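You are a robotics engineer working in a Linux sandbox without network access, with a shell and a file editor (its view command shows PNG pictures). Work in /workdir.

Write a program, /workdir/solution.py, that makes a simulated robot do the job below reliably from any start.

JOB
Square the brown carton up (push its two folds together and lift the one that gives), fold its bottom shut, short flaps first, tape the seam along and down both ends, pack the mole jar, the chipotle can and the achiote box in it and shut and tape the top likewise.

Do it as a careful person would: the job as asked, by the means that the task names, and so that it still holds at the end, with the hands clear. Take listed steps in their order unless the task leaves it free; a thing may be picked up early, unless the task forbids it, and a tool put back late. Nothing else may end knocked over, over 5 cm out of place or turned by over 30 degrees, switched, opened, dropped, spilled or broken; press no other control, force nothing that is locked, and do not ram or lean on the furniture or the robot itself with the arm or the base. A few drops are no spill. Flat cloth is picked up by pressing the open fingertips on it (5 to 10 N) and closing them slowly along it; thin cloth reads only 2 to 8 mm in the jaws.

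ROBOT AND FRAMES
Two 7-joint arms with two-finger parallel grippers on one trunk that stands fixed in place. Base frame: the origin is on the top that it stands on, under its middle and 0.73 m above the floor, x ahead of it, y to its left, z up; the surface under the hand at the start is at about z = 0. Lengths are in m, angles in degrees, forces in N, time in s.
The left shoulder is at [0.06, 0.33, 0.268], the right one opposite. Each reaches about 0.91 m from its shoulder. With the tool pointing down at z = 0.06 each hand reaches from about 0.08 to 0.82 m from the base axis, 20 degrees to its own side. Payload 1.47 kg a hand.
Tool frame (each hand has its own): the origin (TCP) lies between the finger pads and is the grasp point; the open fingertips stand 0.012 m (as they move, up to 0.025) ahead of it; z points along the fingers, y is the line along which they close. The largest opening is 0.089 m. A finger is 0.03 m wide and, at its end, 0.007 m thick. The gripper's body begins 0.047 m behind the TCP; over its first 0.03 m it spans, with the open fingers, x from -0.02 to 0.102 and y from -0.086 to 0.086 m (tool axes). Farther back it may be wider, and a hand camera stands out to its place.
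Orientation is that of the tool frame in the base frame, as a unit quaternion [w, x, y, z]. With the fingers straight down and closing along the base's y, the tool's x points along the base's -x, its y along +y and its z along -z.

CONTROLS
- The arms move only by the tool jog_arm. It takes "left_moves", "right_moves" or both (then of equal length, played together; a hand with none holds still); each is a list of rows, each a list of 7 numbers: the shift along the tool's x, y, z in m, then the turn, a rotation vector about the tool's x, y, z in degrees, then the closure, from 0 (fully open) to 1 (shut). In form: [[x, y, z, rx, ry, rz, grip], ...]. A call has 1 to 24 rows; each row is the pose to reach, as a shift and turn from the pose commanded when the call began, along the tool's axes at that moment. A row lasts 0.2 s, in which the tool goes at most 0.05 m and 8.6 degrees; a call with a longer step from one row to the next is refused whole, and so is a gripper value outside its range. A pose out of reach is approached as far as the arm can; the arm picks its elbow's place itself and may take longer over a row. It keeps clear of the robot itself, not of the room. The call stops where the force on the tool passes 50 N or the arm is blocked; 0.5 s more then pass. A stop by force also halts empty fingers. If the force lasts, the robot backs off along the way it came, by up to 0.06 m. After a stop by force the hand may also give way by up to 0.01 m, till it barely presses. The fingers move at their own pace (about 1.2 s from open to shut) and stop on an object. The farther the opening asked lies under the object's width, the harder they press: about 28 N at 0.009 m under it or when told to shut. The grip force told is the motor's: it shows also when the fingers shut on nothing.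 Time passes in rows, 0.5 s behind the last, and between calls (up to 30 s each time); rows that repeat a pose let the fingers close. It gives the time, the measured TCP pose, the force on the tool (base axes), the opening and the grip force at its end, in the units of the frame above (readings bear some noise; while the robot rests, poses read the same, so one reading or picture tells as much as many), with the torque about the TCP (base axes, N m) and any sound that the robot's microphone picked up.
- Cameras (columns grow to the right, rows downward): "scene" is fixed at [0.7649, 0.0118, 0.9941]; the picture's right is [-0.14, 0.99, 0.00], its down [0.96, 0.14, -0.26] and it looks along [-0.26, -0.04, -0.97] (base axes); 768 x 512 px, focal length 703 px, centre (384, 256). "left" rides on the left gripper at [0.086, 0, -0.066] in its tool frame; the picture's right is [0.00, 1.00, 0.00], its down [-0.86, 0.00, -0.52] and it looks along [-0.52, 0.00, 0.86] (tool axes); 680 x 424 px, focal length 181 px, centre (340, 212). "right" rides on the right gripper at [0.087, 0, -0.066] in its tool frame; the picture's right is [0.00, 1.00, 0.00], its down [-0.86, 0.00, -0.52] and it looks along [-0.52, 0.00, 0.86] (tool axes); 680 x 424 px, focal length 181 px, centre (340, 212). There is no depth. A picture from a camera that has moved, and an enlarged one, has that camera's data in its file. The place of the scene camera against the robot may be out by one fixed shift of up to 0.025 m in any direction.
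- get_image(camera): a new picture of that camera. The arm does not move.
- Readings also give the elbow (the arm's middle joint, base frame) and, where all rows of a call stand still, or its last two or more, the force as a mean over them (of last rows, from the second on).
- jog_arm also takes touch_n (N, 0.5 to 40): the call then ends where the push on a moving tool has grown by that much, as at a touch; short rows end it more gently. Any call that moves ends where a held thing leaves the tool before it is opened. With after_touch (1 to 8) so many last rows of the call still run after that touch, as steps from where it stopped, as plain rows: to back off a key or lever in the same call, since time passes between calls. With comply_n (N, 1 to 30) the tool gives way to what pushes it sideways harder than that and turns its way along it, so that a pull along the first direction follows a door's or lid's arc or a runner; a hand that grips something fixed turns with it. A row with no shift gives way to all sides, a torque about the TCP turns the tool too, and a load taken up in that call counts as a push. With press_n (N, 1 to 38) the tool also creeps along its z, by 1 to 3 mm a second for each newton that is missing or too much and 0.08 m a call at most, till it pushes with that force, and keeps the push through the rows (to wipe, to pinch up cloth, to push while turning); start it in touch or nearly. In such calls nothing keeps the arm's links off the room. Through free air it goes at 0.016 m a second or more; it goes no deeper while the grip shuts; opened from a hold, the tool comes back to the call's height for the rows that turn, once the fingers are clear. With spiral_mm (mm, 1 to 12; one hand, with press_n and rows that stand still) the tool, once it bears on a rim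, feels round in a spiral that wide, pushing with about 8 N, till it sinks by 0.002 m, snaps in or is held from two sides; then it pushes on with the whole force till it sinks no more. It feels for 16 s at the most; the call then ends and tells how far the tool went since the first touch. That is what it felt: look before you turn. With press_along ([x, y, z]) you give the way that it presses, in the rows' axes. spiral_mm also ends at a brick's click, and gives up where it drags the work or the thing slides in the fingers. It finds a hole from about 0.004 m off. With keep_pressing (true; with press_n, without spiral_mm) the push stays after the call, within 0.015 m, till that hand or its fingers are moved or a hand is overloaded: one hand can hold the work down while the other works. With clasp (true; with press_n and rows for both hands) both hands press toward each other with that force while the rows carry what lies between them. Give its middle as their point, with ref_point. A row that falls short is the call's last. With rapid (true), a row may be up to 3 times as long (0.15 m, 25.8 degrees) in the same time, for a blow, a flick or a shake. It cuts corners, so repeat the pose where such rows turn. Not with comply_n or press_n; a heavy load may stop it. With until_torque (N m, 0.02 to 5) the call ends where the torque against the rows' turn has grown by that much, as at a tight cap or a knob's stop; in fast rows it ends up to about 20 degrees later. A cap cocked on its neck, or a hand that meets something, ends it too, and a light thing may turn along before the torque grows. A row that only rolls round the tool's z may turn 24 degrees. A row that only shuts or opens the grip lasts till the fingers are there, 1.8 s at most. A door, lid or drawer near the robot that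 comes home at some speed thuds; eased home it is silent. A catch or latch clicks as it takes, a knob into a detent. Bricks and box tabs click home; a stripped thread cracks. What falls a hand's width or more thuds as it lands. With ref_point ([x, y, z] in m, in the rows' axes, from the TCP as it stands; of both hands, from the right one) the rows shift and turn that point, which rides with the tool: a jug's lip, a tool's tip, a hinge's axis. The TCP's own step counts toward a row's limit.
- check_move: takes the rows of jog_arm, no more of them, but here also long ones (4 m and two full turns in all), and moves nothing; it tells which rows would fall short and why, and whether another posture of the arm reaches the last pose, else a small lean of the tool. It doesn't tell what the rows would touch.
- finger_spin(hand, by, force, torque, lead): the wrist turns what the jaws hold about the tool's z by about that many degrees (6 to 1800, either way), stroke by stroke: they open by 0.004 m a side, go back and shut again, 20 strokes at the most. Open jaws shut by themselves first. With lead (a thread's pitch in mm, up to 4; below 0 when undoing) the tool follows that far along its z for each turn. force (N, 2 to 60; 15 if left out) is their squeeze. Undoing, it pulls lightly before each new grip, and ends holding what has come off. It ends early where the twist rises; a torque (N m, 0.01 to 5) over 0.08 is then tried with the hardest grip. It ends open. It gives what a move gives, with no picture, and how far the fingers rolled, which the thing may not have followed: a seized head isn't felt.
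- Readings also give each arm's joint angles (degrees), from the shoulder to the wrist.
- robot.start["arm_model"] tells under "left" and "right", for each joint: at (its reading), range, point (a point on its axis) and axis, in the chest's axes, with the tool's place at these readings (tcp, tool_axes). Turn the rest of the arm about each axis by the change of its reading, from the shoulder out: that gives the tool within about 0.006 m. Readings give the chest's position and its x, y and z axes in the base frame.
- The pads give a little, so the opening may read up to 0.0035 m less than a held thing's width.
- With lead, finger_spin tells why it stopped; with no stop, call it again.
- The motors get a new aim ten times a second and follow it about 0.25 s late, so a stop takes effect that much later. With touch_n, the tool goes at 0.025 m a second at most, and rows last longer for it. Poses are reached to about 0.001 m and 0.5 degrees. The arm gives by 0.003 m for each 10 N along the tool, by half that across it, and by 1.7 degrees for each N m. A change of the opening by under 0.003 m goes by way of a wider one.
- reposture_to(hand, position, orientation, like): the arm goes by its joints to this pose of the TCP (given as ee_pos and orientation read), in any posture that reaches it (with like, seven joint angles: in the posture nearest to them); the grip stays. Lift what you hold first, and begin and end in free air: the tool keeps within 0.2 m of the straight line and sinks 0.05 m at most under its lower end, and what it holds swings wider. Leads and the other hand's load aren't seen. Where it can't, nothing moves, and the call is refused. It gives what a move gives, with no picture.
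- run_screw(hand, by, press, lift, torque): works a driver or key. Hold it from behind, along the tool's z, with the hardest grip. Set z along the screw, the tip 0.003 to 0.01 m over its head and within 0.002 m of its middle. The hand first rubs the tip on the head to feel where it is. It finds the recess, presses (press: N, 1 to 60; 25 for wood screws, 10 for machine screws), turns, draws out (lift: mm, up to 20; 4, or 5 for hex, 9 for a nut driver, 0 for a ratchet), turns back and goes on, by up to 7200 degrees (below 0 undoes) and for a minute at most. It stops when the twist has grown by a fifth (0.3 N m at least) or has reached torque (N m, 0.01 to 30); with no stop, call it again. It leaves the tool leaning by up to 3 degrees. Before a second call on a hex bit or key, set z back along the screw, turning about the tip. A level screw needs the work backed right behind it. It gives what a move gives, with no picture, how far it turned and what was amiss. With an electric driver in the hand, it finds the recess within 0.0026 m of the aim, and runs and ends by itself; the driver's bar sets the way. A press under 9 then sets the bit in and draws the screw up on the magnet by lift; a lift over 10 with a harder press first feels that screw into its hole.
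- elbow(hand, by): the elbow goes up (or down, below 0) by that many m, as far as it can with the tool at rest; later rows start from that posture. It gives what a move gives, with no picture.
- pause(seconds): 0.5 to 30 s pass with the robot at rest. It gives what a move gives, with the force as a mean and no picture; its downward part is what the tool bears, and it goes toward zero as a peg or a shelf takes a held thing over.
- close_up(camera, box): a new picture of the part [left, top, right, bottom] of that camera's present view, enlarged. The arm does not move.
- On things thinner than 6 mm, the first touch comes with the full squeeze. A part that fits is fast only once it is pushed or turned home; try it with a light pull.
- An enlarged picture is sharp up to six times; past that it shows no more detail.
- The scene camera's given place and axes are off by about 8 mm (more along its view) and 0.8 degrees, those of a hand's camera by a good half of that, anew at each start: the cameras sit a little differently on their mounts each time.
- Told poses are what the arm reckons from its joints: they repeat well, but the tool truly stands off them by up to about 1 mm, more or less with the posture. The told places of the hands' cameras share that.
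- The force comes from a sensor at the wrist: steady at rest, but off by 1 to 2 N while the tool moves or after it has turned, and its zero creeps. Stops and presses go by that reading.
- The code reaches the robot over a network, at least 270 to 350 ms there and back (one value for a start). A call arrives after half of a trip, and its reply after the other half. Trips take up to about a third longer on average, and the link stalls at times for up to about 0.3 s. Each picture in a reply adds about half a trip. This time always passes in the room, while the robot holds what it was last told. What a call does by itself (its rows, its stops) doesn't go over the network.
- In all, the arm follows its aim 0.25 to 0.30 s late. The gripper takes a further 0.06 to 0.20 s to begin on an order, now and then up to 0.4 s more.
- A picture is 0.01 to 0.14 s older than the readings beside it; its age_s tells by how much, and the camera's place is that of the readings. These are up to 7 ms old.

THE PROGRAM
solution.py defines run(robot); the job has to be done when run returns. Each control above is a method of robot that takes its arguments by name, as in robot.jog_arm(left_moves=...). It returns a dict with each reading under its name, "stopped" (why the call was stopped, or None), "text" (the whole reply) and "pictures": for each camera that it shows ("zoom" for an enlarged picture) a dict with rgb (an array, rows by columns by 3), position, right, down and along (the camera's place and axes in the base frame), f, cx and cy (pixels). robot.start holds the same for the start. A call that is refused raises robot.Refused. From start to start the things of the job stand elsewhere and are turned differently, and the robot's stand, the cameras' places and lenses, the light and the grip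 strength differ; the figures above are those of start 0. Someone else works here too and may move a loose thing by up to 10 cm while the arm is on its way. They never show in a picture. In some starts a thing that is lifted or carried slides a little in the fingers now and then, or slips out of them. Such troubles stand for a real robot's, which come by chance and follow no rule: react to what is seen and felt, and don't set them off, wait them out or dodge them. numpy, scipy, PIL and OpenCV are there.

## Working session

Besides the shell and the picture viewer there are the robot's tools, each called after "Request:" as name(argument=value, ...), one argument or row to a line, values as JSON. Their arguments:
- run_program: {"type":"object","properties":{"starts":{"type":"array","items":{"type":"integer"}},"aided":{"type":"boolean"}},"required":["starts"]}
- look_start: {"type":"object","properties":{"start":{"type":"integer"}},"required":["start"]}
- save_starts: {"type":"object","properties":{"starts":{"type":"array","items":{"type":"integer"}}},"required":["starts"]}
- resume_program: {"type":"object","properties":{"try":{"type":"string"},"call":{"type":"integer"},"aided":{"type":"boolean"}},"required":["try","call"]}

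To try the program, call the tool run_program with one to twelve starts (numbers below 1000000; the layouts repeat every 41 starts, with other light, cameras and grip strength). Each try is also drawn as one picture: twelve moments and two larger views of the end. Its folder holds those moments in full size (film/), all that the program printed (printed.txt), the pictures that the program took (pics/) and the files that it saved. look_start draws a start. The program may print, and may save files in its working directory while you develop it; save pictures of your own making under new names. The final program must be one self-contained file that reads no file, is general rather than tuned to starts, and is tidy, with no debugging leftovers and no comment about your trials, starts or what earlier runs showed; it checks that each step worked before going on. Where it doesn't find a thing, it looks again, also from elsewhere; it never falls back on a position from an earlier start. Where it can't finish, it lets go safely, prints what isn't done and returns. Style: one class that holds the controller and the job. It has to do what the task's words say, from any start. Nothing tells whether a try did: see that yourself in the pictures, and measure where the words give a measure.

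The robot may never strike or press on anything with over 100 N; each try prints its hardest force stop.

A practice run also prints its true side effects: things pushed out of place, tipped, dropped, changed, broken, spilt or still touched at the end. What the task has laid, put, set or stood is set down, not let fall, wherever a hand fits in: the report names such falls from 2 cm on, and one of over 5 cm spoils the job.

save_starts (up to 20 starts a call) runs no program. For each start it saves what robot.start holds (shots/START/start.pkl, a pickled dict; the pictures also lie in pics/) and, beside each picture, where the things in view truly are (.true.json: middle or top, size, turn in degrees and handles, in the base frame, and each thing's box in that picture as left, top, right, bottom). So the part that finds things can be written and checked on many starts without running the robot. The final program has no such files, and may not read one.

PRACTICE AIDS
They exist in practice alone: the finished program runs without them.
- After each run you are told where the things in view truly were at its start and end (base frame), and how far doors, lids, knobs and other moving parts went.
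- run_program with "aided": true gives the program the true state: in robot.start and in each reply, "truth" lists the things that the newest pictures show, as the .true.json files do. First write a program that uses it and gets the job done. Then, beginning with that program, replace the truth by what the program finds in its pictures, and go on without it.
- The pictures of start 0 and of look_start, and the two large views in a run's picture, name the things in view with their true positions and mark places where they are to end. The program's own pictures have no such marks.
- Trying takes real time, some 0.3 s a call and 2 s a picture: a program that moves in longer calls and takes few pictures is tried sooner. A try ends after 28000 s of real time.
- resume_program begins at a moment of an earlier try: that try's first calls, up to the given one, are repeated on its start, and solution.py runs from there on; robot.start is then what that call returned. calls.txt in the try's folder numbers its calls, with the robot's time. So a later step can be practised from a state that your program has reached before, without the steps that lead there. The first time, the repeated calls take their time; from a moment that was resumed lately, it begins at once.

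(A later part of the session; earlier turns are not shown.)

```bash
cd /workdir; cp -r src /workdir/src_039; tail -12 runs/039_start2/calls.txt | cut -c1-220; tail -6 runs/039_start3/calls.txt | cut -c1-220; for s in 27 1 2 3; do grep -v "^top\|^wall\|^off\|clasp\|carried\|shorts\|see carton" runs/039_start$s/printed.txt | grep -v "^==" | cut -c1-150 | head -42 | tr '\n' ';' | sed 's/the commanded pose is now the measured *o*//g; s/it found no way there; nothing moved//g'; echo; echo; done
```

```text
562 1070.7 s jog_arm
563 1072.2 s jog_arm
564 1074.9 s reposture_to
565 1076.6 s jog_arm
566 1077.0 s get_image
567 1077.7 s get_image
568 1079.8 s jog_arm
569 1085.0 s jog_arm
570 1086.9 s jog_arm
571 1089.2 s jog_arm
572 1091.8 s reposture_to
573 1093.0 s jog_arm
234 415.6 s get_image
235 417.6 s jog_arm
236 422.7 s jog_arm
237 424.5 s jog_arm
238 427.3 s jog_arm
239 428.3 s jog_arm
 see leaflet 0.317 -0.074 -0 q0.23 ;swing left [ 18.   0.   3. 115.  -0.  65.  21.] [ 31.5   0.2 -10.3 114.7  -0.1  65.2  21.3] None; see leaflet 0.320 -0.076 1 q0.25 ; see gun 0.605 -0.398 181 q0.73 err 2 0 1.2; see box 0.297 0.363 251 q0.82 err -5 5 1.2; see jar 0.475 0.282 160 q0.69 err -1 2 0.0; see can 0.388 0.321 174 q0.63 err -1 2 0.0; see tray 0.394 0.319 155 q0.12 ;room 0.009073602799846224;  pushed 6.3  F [-0.9 23.8  1.6] [ -0.7 -24.7   2.5];  up 87.4  F [-0.2  1.6  0.7] [-0.3 -2.   0.8];  press 90.5  F [-1.   1.4  3.9] [-0.1 -1.6 -0.1];  bent 135.1  F [-3.7  9.  28.7] [-0.   0.1 -0. ];halt in row 5 (left hand): the held thing left the tool; ;  back 91.5  F [-1.2  0.   5.4] [ 0.   0.2 -0.3];  longs 88.2 Bb=89 Fb=89 Lb=91 Rb=91 F [-1.3 -0.7  5.2] [1.6 2.1 5.7];  held 88.3 Bb=90 Fb=90 Ft=2 Lb=91 Rb=91 F [-0.3  0.3  9.9] [0.  0.2 0.1]; see gun 0.604 -0.398 181 q0.73 err 1 0 1.1;gun 0.0221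 [ 0.5 -0.9 -5.4] [0.13, -0.27, 0.0];refused right 0 [  9. -15.   1. 147.  -2. -41.  10.] ;halt in row 3 (left hand): the held thing left the tool; ;refused right 1 [ 15.   4.  10. 105.  32.  14. -26.] ;swing right [-5.  5. -3. 93.  0. 82. -9.] [  3.9   5.  -12.4  93.4   1.   81.5  -9.5] None;tape [15 48 53 37 48 53 59 62 66 68]; see gun 0.605 -0.399 182 q0.72 err 2 1 1.1;gun 0.0221 [ 0.3  0.  -4.6] [0.09, -0.31, 0.0];refused right 0 [  9.  -6.   2. 149.  -2. -53.   9.] ;refused right 1 [ 13.   4.  11. 105.  31.  15. -26.] ;tape [47 47 49 41 49 55 58 61 66 68];swing left [ 94. -23. -82. 160.  -3. -15.  94.] [ 94.  -23.2 -79.8 159.7   4.8 -15.   87.5] None; see jar 0.474 0.282 123 q0.59 err -2 2 0.0;pick 180 0.0533 [ 0.2 -0.3 -1.9];refused left 1 [ -6.  15.  33. 103.  71.  14. -50.] ;refused left 2 [ -6.  15.  33. 103.  71.  14. -50.] ;refused left 3 [-14.  14.  39. 108.  91.   1. -28.] ;refused left 1 [  32.   16.    5.   86.  -12.   67. -135.] ;  low 88.3 Bb=90 Fb=90 Lb=90 Rb=90 F [ 0.1 -0.1 -2.3] [-0.7  0.   0.4];set [ 0.001  0.001 -0.007] [-0.2  0.2 -2.2]; see jar 0.591 0.004 -166 q0.99 err -3 2 0.0;berth [ 0.001 -0.004]; see can 0.390 0.320 161 q0.61 err 1 1 0.0;pick 0 0.0559 [-0.2 -0.3 -1.4];

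 see leaflet 0.314 -0.046 2 q0.26 ; see leaflet 0.315 -0.042 2 q0.23 ; see gun 0.614 -0.394 172 q0.78 err -2 -0 0.6; see box 0.299 0.340 83 q0.86 err 1 2 0.5; see jar 0.486 0.299 121 q0.71 err 2 -1 0.0; see can 0.394 0.319 148 q0.74 err 3 0 0.0; see tray 0.395 0.319 167 q0.24 ;room 0.00886322187357718;swing right [  8.   1.  -5. 129.   9.  48. 100.] [ -3.    0.5   6.6 129.4   8.8  48.5 100.4] None;  pushed 6.7  F [ 3.9 21.2  1.3] [ -5.7 -22.5   5.1];  up 89.7  F [0.2 1.8 1.6] [-0.3 -1.6 -1.5];  press 94.7  F [-2.   0.9  8.9] [ 0.  -1.3 -1.6];  bent 135.1  F [-4.1  9.1 30.7] [-0.1  0.2  0.1];halt in row 4 (left hand): the held thing left the tool; ;  back 91.8  F [-1.7 -0.4  6. ] [0.1 0.6 0.3];  longs 87.7 Bb=89 Fb=89 Lb=91 Rb=91 F [-0.8 -1.5  4.3] [1.7 2.2 5.8];  held 87.8 Bb=90 Bt=2 Fb=89 Lb=91 Rb=91 F [-1.   0.9  9.4] [-0.1  0.  -0.2]; see gun 0.614 -0.394 171 q0.78 err -3 -0 0.2;gun 0.0221 [ 0.3  0.7 -4.1] [0.01, -0.31, 0.0];tape [43 43 44 69 66 67 68 67 68 71];halt in row 2 (right hand): the held thing left the tool; ; see gun 0.613 -0.395 171 q0.78 err -2 -0 -0.0;gun 0.0221 [ 0.2  0.  -4.2] [0.02, -0.27, 0.0];tape [45 43 42 72 68 67 66 67 67 70]; see jar 0.484 0.299 71 q0.59 err 0 -1 0.0;pick 180 0.054 [-0.9 -0.3 -1.6];refused left 1 [ -7.  16.  37. 104.  67.  14. -47.] ;refused left 2 [ -7.  16.  37. 104.  67.  14. -47.] ;refused left 3 [-18.  17.  45. 108.  87.  -0. -26.] ;refused left 1 [  35.   14.    7.   88.  -14.   68. -129.] ;  low 87.8 Bb=90 Fb=90 Lb=90 Rb=90 F [-0.2  0.1 -2.4] [ 1.3 -0.1  0.9];set [ 0.     0.    -0.007] [ 0.2 -0.1 -2.4]; see jar 0.542 -0.030 -184 q0.97 err -4 -1 0.0;berth [-0.002 -0.003]; see can 0.393 0.319 104 q0.68 err 2 0 0.0;pick 0 0.0559 [ 0.4 -0.4 -2.5];  low 87.8 Bb=90 Fb=90 Lb=90 Rb=90 F [ 1.7 -0.1 -0.6] [1.1 0.3 0.8];set [-0.001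  0.001 -0.008] [ 0.1 -0.5 -0.3]; see can 0.437 -0.036 -10 q0.99 err 3 0 0.0;berth [ 0.001 -0.005]; see box 0.298 0.339 82 q0.80 err 0 1 0.3;pick 0 0.0449 [-0.3  0.6 -0.9];

 see leaflet 0.328 -0.088 -5 q0.19 ;swing left [ 16.   0.   5. 115.  -0.  65.  21.] [ 26.3  -0.1  -5.2 115.    0.   64.9  21.3] None; see leaflet 0.338 -0.096 -5 q0.22 ; see gun 0.648 -0.431 181 q0.85 err 3 -1 0.6; see box 0.590 0.283 79 q0.51 err 1 0 -0.3; see jar 0.406 0.330 98 q0.64 err -0 -2 0.0; see can 0.498 0.307 162 q0.51 err 0 -1 0.0; see tray 0.497 0.304 165 q0.51 ;room 0.00886322187357718;  pushed 6.2  F [-2.2 23.5  1.3] [  1.3 -23.8   0.2];  up 90.4  F [-0.7  1.4  1.6] [ 0.2 -0.8 -1.7];  press 93.0  F [-1.4  1.   6.3] [ 0.5 -0.9 -1.7];  bent 135.1  F [-4.5  9.6 30.7] [ 0.5  0.4 -0.3];halt in row 6 (left hand): the held thing left the tool; ;  back 92.0  F [-2.  -0.4  5.8] [ 0.4  0.5 -0.4];swing left [  4.   4.  10. 100.  39.  54. 113.] [ 14.6   3.7  -1.1  99.7  39.7  54.1 112.1] None;  longs 87.7 Bb=88 Fb=89 Lb=92 Rb=90 F [-1.2 -0.8  5. ] [1.8 1.7 5.6];  held 87.9 Bb=90 Fb=89 Lb=92 Rb=90 F [-0.2 -0.4  9.7] [-0.4 -0.1 -0.1]; see gun 0.647 -0.430 181 q0.80 err 2 -0 0.7;gun 0.022 [ 0.5 -0.1 -4.6] [0.1, -0.25, 0.0];tape [45 46 49 68 64 61 61 59 54 50]; see gun 0.646 -0.432 181 q0.79 err 2 -0 0.6;gun 0.022 [-0.3 -0.1 -4.6] [0.09, -0.33, 0.0];halt in row 3 (left hand): the held thing left the tool; ;tape [43 44 44 69 68 65 62 59 55 53]; see jar 0.405 0.331 106 q0.62 err -1 -1 0.0;pick 240 0.054 [-0.3  0.2 -2.4];  low 87.9 Bb=90 Fb=90 Lb=90 Rb=90 F [-0.1 -0.3 -2.3] [ 1.9 -1.5  1. ];set [ 0.    -0.001 -0.006] [ 0.  -0.1 -2. ]; see jar 0.531 -0.065 -179 q0.98 err -2 -1 0.0;berth [ 0.003 -0.001]; see can 0.500 0.308 158 q0.46 err 2 0 0.0;pick 0 0.0554 [ 0.7  0.2 -0.9];  low 87.9 Bb=90 Fb=90 Lb=90 Rb=90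 F [-0.2 -0.4 -1.4] [ 2.1 -1.6  1. ];set [ 0.001 -0.    -0.007] [-0.1  0.3  0.7]; see can 0.423 -0.078 -2 q0.99 err 1 -1 0.0;berth [-0.001 -0.005]; see box 0.589 0.285 79 q0.85 err 0 2 0.0;pick 0 0.0454 [-0.4 -0.1 -1.4];  low 87.9 Bb=90 Fb=90 Lb=90 Rb=90 F [ 0.2 -0.1 -1.5] [ 1.8 -1.3  0.9];set [ 0.    -0.001 -0.001] [ 0.  -0.2 -1.2]; see box 0.445 -0.011 -60 q0.12 err -29 52 26.8;

 see leaflet 0.295 -0.048 -8 q0.25 ; see leaflet 0.296 -0.057 -7 q0.19 ; see gun 0.580 -0.365 176 q0.73 err -0 1 0.4; see box 0.560 0.287 263 q0.85 err -0 0 0.4; see jar 0.375 0.324 196 q0.65 err 1 0 0.0; see can 0.467 0.305 116 q0.56 err 0 -1 0.0; see tray 0.466 0.304 169 q0.45 ;room -0.005700618358855056;drag [ 0.02 -0.03  8.  ] 0.013923667378472546;swing left [  7.   1.   3. 129.  29.  49.  -6.] [ 16.9   1.3  -7.2 128.8  29.   48.7  -6.1] None;swing right [ 43.  -1. -37. 131.   8.  49.  95.] [ 34.2  -1.4 -28.  131.3   8.4  49.   95.3] None;  pushed 6.6  F [ 1.1 24.1  1.2] [ -3.9 -26.1   6.7];  up 89.2  F [-0.3  1.4  0.2] [ 0.  -1.2 -1.7];  press 90.3  F [0.5 1.5 3.5] [ 0.3 -1.2 -1.4];  bent 135.1  F [-3.2  8.2 28.2] [ 0.3  0.1 -0. ];halt in row 6 (left hand): the held thing left the tool; ;  back 91.7  F [-0.8 -0.6  5.2] [0.2 0.1 0.1];  longs 88.3 Bb=88 Fb=89 Lb=91 Rb=92 F [-3.1 -0.5  5.7] [1.9 2.2 5.3];swing right [ 28.  -1. -12. 119.  12.  51.  94.] [ 17.   -1.3  -0.9 118.6  12.6  51.1  93.9] None;  held 88.4 Bb=90 Fb=90 Lb=91 Rb=92 F [-1.3  2.1 10.5] [ 0.1  0.2 -0.2]; see gun 0.580 -0.364 176 q0.78 err -0 1 0.4;gun 0.0221 [-0.6 -0.2 -4.2] [0.03, -0.32, 0.0];refused right 0 [ 24.  -7. -16. 150.  -9. -53.  11.] ;halt in row 3 (left hand): the held thing left the tool; ;refused right 1 [ 42.  -1. -16. 111.  30.  16. -20.] ;swing right [ 42.  -1. -16. 111.  30.  16. -20.] [ 29.2  -1.1  -2.8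 111.1  30.1  15.6 -19.9] None;swing right [ 40.  -1. -43. 100.  -1.  81.   0.] [ 12.3  -1.1 -16.  100.3  -0.3  80.2   0. ] None;swing right [ 34.   5. -20. 110.  17.  56.  79.] [ 41.7   5.9 -28.1 110.1  17.9  56.2  79.1] None;tape [50 55 51 70 62 59 57 60 63 66];reach 0.17 right room gap 0.013 ball 10 slack 8 haste 25 [ 91.   8. -81. 122.  38.  43.  60.]; see gun 0.579 -0.364 177 q0.78 err -0 1 0.9;halt in row 7 (right hand): the held thing left the tool; ;gun 0.0 [-0.4 -0.2 -0.1] [0.01, -0.05, 0.01];TROUBLE the tape gun has not come up ['tape_half', 'take_gun'];
```

View /workdir/runs/039_start2/film.png

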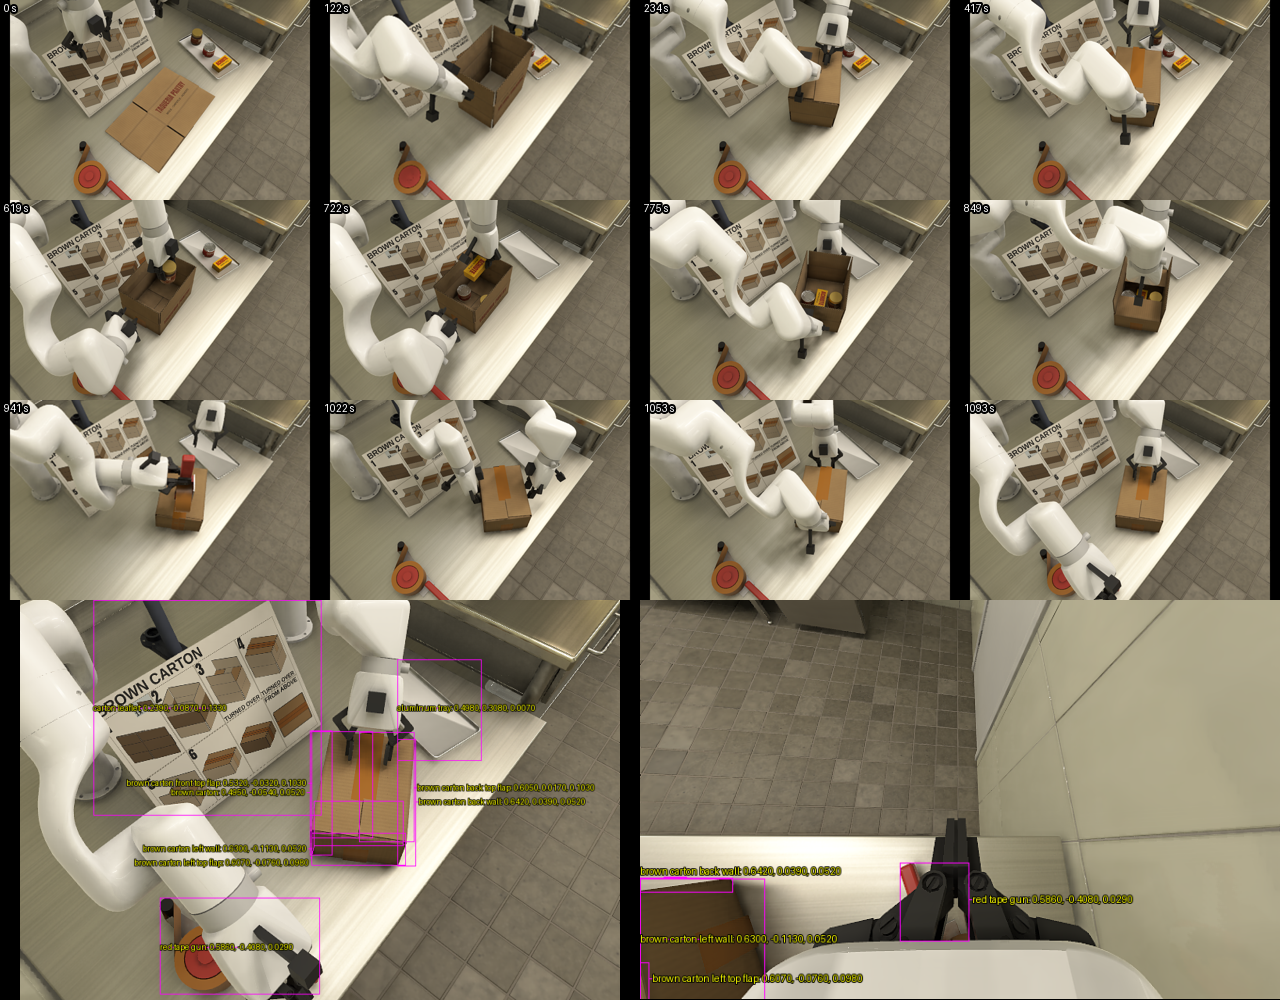

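```bash
cd /workdir && grep -n "class Log" -A32 dev/lib.py; cat > /tmp/t.py <<'E'
import sys; sys.path.insert(0,'/workdir/dev')
from lib import *
L=readlog('runs/039_start3')
print(type(L),len(L))
for e in L[-4:]:
    r=e[-1]; print(e[0],e[1] if not isinstance(e[1],dict) else '',list(r.keys()) if e is L[-1] else ''); print(r['text'][:330].replace('\n','|')); print([ (t['name'],t['centre']) for t in r.get('truth',[]) if 'gun' in t['name']])
E
python3 /tmp/t.py
```

```text
92:class Log:
93-    def __init__(s,r): s._r=r; s.start=r.start; s.Refused=r.Refused; s.f=open('log.pkl','wb'); s.n=0; s.put('start',{},r.start)
94-    def put(s,n,k,o): pickle.dump((n,k,{a:b for a,b in o.items() if a!='pictures'}),s.f); s.f.flush()
95-    def __getattr__(s,n):
96-        def f(**k):
97-            o=getattr(s._r,n)(**k); s.n+=1; s.put(n,k,o); return o
98-        return f
99-def readlog(d):
100-    f=open(d+'/log.pkl','rb'); L=[]
101-    try:
102-        while 1: L.append(pickle.load(f))
103-    except EOFError: return L
104-_d=pickle.load(open('/workdir/shots/0/start.pkl','rb'))
105-ARM={h:Arm(_d['arm_model'][h]) for h in HANDS}
106-def nominal(h,p,R,pref=None):
107-    A=ARM[h]; sg=-1 if h=='left' else 1; p=np.array(p,float)
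108-    w=p-.25*R[:,2]; az=np.degrees(np.arctan2(w[1]-A.pt[0][1],w[0]-.06)); best=None
109-    for q5 in (0,-90,90):
110-      for q7 in (-120,0,120):
111-        q=V(sg*az,10,0,100,q5,70,q7)
112-        for k in range(6):
113-            q,e=A.ik(q,p,R,60,V(1,1,.02,1,1,1,1))
114-            if k<5: q[2]*=.3
115-        c=e*1e4+abs(q[2])+.3*abs(q[4])+.1*abs(q[6])
116-        if best is None or c<best[0]: best=(c,q,e)
117-    return best[1]
118-def R2q(R):
119-    q=Rot.from_matrix(R).as_quat(); return [float(q[3]),*map(float,q[:3])]
120-def repost(b,h,p,R,q=None):
121-    q=nominal(h,p,R) if q is None else q
122-    b.o=b.r.reposture_to(hand=h,position=list(map(float,p)),orientation=R2q(R),like=list(map(float,q))); b.sync(h)
123-    if b.o['stopped'] or np.abs(q-b.o[h+'_joint angles']).max()>5: print('repost',h,q.round(),b.o[h+'_joint angles'],b.o['stopped'])
124-def loadpic(f):
<class 'list'> 240
jog_arm  
time: 422.7|left_ee_pos: [0.5246, 0.0524, 0.2129]|left_orientation: [0.283, 0.574, 0.737, -0.218]|left_wrist_force: [-1.8, 2.0, 10.9]|left_torque: [-0.02, 0.15, -0.02]|left_gripper_width: 0.0632|left_gripper_force: 2.7|left_joint angles: [4.9, 2.7, 17.4, 126.6, 57.8, 38.4, 83.1]|left_elbow: [0.122, 0.309, 0.558]|right_ee_pos: [0
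[('red tape gun', [0.487, -0.376, 0.029])]
jog_arm  
time: 424.5|left_ee_pos: [0.5246, 0.0524, 0.2129]|left_orientation: [0.283, 0.574, 0.737, -0.218]|left_wrist_force: [-1.7, 2.1, 11.1]|left_mean force: [-1.5, 1.89, 10.81]|left_torque: [0.0, 0.15, -0.03]|left_gripper_width: 0.0632|left_gripper_force: 2.7|left_joint angles: [4.9, 2.7, 17.4, 126.6, 57.8, 38.4, 83.1]|left_elbow: [0.
[('red tape gun', [0.488, -0.377, 0.029])]
jog_arm  
time: 427.3|left_ee_pos: [0.5244, 0.0525, 0.2134]|left_orientation: [0.283, 0.574, 0.736, -0.219]|left_wrist_force: [-0.8, 0.7, 2.1]|left_torque: [-0.01, 0.06, 0.0]|left_gripper_width: 0.0624|left_gripper_force: 0.2|left_joint angles: [4.9, 2.6, 17.4, 126.6, 57.7, 38.5, 83.2]|left_elbow: [0.122, 0.309, 0.558]|right_ee_pos: [0.53
[('red tape gun', [0.501, -0.365, 0.029])]
jog_arm  ['stopped', 'text', 'time', 'left_ee_pos', 'left_orientation', 'left_wrist_force', 'left_torque', 'left_gripper_width', 'left_gripper_force', 'left_joint angles', 'left_elbow', 'right_ee_pos', 'right_orientation', 'right_wrist_force', 'right_torque', 'right_gripper_width', 'right_gripper_force', 'right_joint angles', 'right_elbow', "left joints allow a turn about the tool's z of", 'chest position', 'chest axes', 'truth']
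time: 428.3|left_ee_pos: [0.5254, 0.0528, 0.2129]|left_orientation: [0.285, 0.575, 0.735, -0.22]|left_wrist_force: [-2.2, 2.0, 10.9]|left_torque: [-0.05, 0.19, -0.04]|left_gripper_width: 0.0632|left_gripper_force: 2.2|left_joint angles: [4.9, 2.7, 17.3, 126.6, 58.2, 38.4, 82.6]|left_elbow: [0.122, 0.309, 0.558]|right_ee_pos: [0.
[('red tape gun', [0.501, -0.365, 0.029])]
```

```bash
cd /workdir && cat > dev/inhand.py <<'E'
"""inhand.py RUN...: slides of held things, and things that move while no hand is near (aided logs)."""
import sys; sys.path.insert(0,'/workdir/dev')
from lib import *
np.set_printoptions(precision=3,suppress=True)
for run in sys.argv[1:]:
    L=readlog(run if '/' in run else 'runs/'+run); held={}; last={}; out=[]; n=0
    for k,(c,a,r) in enumerate(L):
        if 'left_ee_pos' not in r: continue
        T={t['name']:t for t in r.get('truth',[])}
        for name in ('red tape gun','mole jar','chipotle can','achiote box','aluminum tray','carton leaflet'):
            if name not in T: continue
            h='right' if 'gun' in name else 'left'; w,x,y,z=r[h+'_orientation']; R=Rot.from_quat([x,y,z,w]).as_matrix(); P=np.array(T[name]['centre'])
            rel=R.T@(P-r[h+'_ee_pos']); near=np.linalg.norm(rel)<.09; grip=near and r[h+'_gripper_force']>12 and r[h+'_gripper_width']>.012
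            nm=name.split()[-1]
            if grip and name not in held: held[name]=[rel,r['time'],P]; n+=1
            elif name in held:
                r0,t0,P0=held[name]
                if grip and np.linalg.norm(rel-r0)>.004: out.append('slide %s call %d +%.0fs %s'%(nm,k,r['time']-t0,np.round(1e3*(rel-r0)))); held[name][0]=rel
                if not grip:
                    if r[h+'_gripper_force']>12: out.append('SLIP %s call %d +%.0fs hand %s -> %s'%(nm,k,r['time']-t0,np.array(r[h+'_ee_pos']),P))
                    del held[name]
            elif name in last and np.linalg.norm(P-last[name])>.015 and not ('brown carton inside' in T and np.linalg.norm((P-T['brown carton inside']['top'])[:2])<.1): out.append('moved %s call %d by %s hand %.2f off'%(nm,k,P-last[name],np.linalg.norm(rel)))
            last[name]=P
    print(run,n,'holds:','; '.join(out))
E
python3 dev/inhand.py runs/039*
```

```text
runs/039_start1 10 holds: SLIP tray call 351 +2s hand [0.399 0.319 0.148] -> [0.391 0.319 0.007]; slide jar call 391 +2s [ 0.  0. -5.]; slide can call 391 +2s [ 0.  0. -5.]; moved can call 410 by [0.069 0.009 0.003] hand 0.17 off; moved box call 410 by [0.061 0.031 0.002] hand 0.16 off; moved jar call 425 by [0.061 0.052 0.   ] hand 0.27 off
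runs/039_start2 10 holds: slide gun call 154 +44s [-1. -1.  6.]; SLIP tray call 343 +2s hand [0.505 0.308 0.149] -> [0.498 0.308 0.007]; slide box call 370 +6s [1. 0. 4.]; slide gun call 492 +47s [-3. -0.  4.]; SLIP gun call 572 +5s hand [ 0.737 -0.39   0.23 ] -> [ 0.586 -0.408  0.029]
runs/039_start27 10 holds: SLIP tray call 339 +2s hand [0.396 0.32  0.149] -> [0.389 0.319 0.007]; moved jar call 398 by [0.015 0.021 0.   ] hand 0.17 off; moved can call 398 by [ 0.024 -0.014  0.002] hand 0.17 off; moved box call 398 by [0.017 0.003 0.002] hand 0.16 off
runs/039_start3 2 holds: SLIP gun call 238 +3s hand [ 0.535 -0.361  0.117] -> [ 0.501 -0.365  0.029]
```

```bash
cd /workdir && sed -i "s/'achiote box','aluminum tray','carton leaflet'):/'achiote box'):/" dev/inhand.py && python3 - <<'E'
p='dev/harness.py'; s=open(p).read()
s=s.replace('''class Dev(Packer):''','''say = print; _out = []
def print(*a, **k):
    if not _out: _out.append(open('out.txt', 'w'))
    say(*a, **k, file=_out[0], flush=True)
class Dev(Packer):''')
open(p,'w').write(s)
E
cat > exp.py <<'E'
def run(robot):
    s = Dev(robot); s.survey()
    def gun():
        s.take_gun(); steps = s.strip_way(vec(*s.pose['carton'][:2], 110)); s.reach(steps); s.move(steps, step=0.01); s.put_gun_back()
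    def good(n):
        s.pick(n); top = s.aim['left']; p = s.pose[n]
        far = moved(top, vec(*(s.pose['carton'][:2] + (0, .1) - top[0][:2]), 0.11))
        ok = s.go('left', moved(top, .11 * UP), far, moved(far, -.15 * UP), far, moved(top, .11 * UP), top, step=0.02) and s.shift('left', -.098 * UP, step=0.01)
        s.load['left'] = NOTHING; s.grip('left', 0.2); s.go('left', moved(top, 0, 0.2)); s.note(n, p)
    for f in [gun, *[partial(good, n) for n in GOODS], gun, *[partial(good, n) for n in GOODS], gun]:
        try: f()
        except (Trouble, robot.Refused) as e:
            say('T', s.robot.n, e)
            for h in HANDS:
                s.load[h] = NOTHING; s.grip(h, 0.0); s.shift(h, 0.03 * UP)
            for n in s.pose: s.note(n, s.pose[n])
E
python3 build.py exp.py
```

```text
(no output)
```

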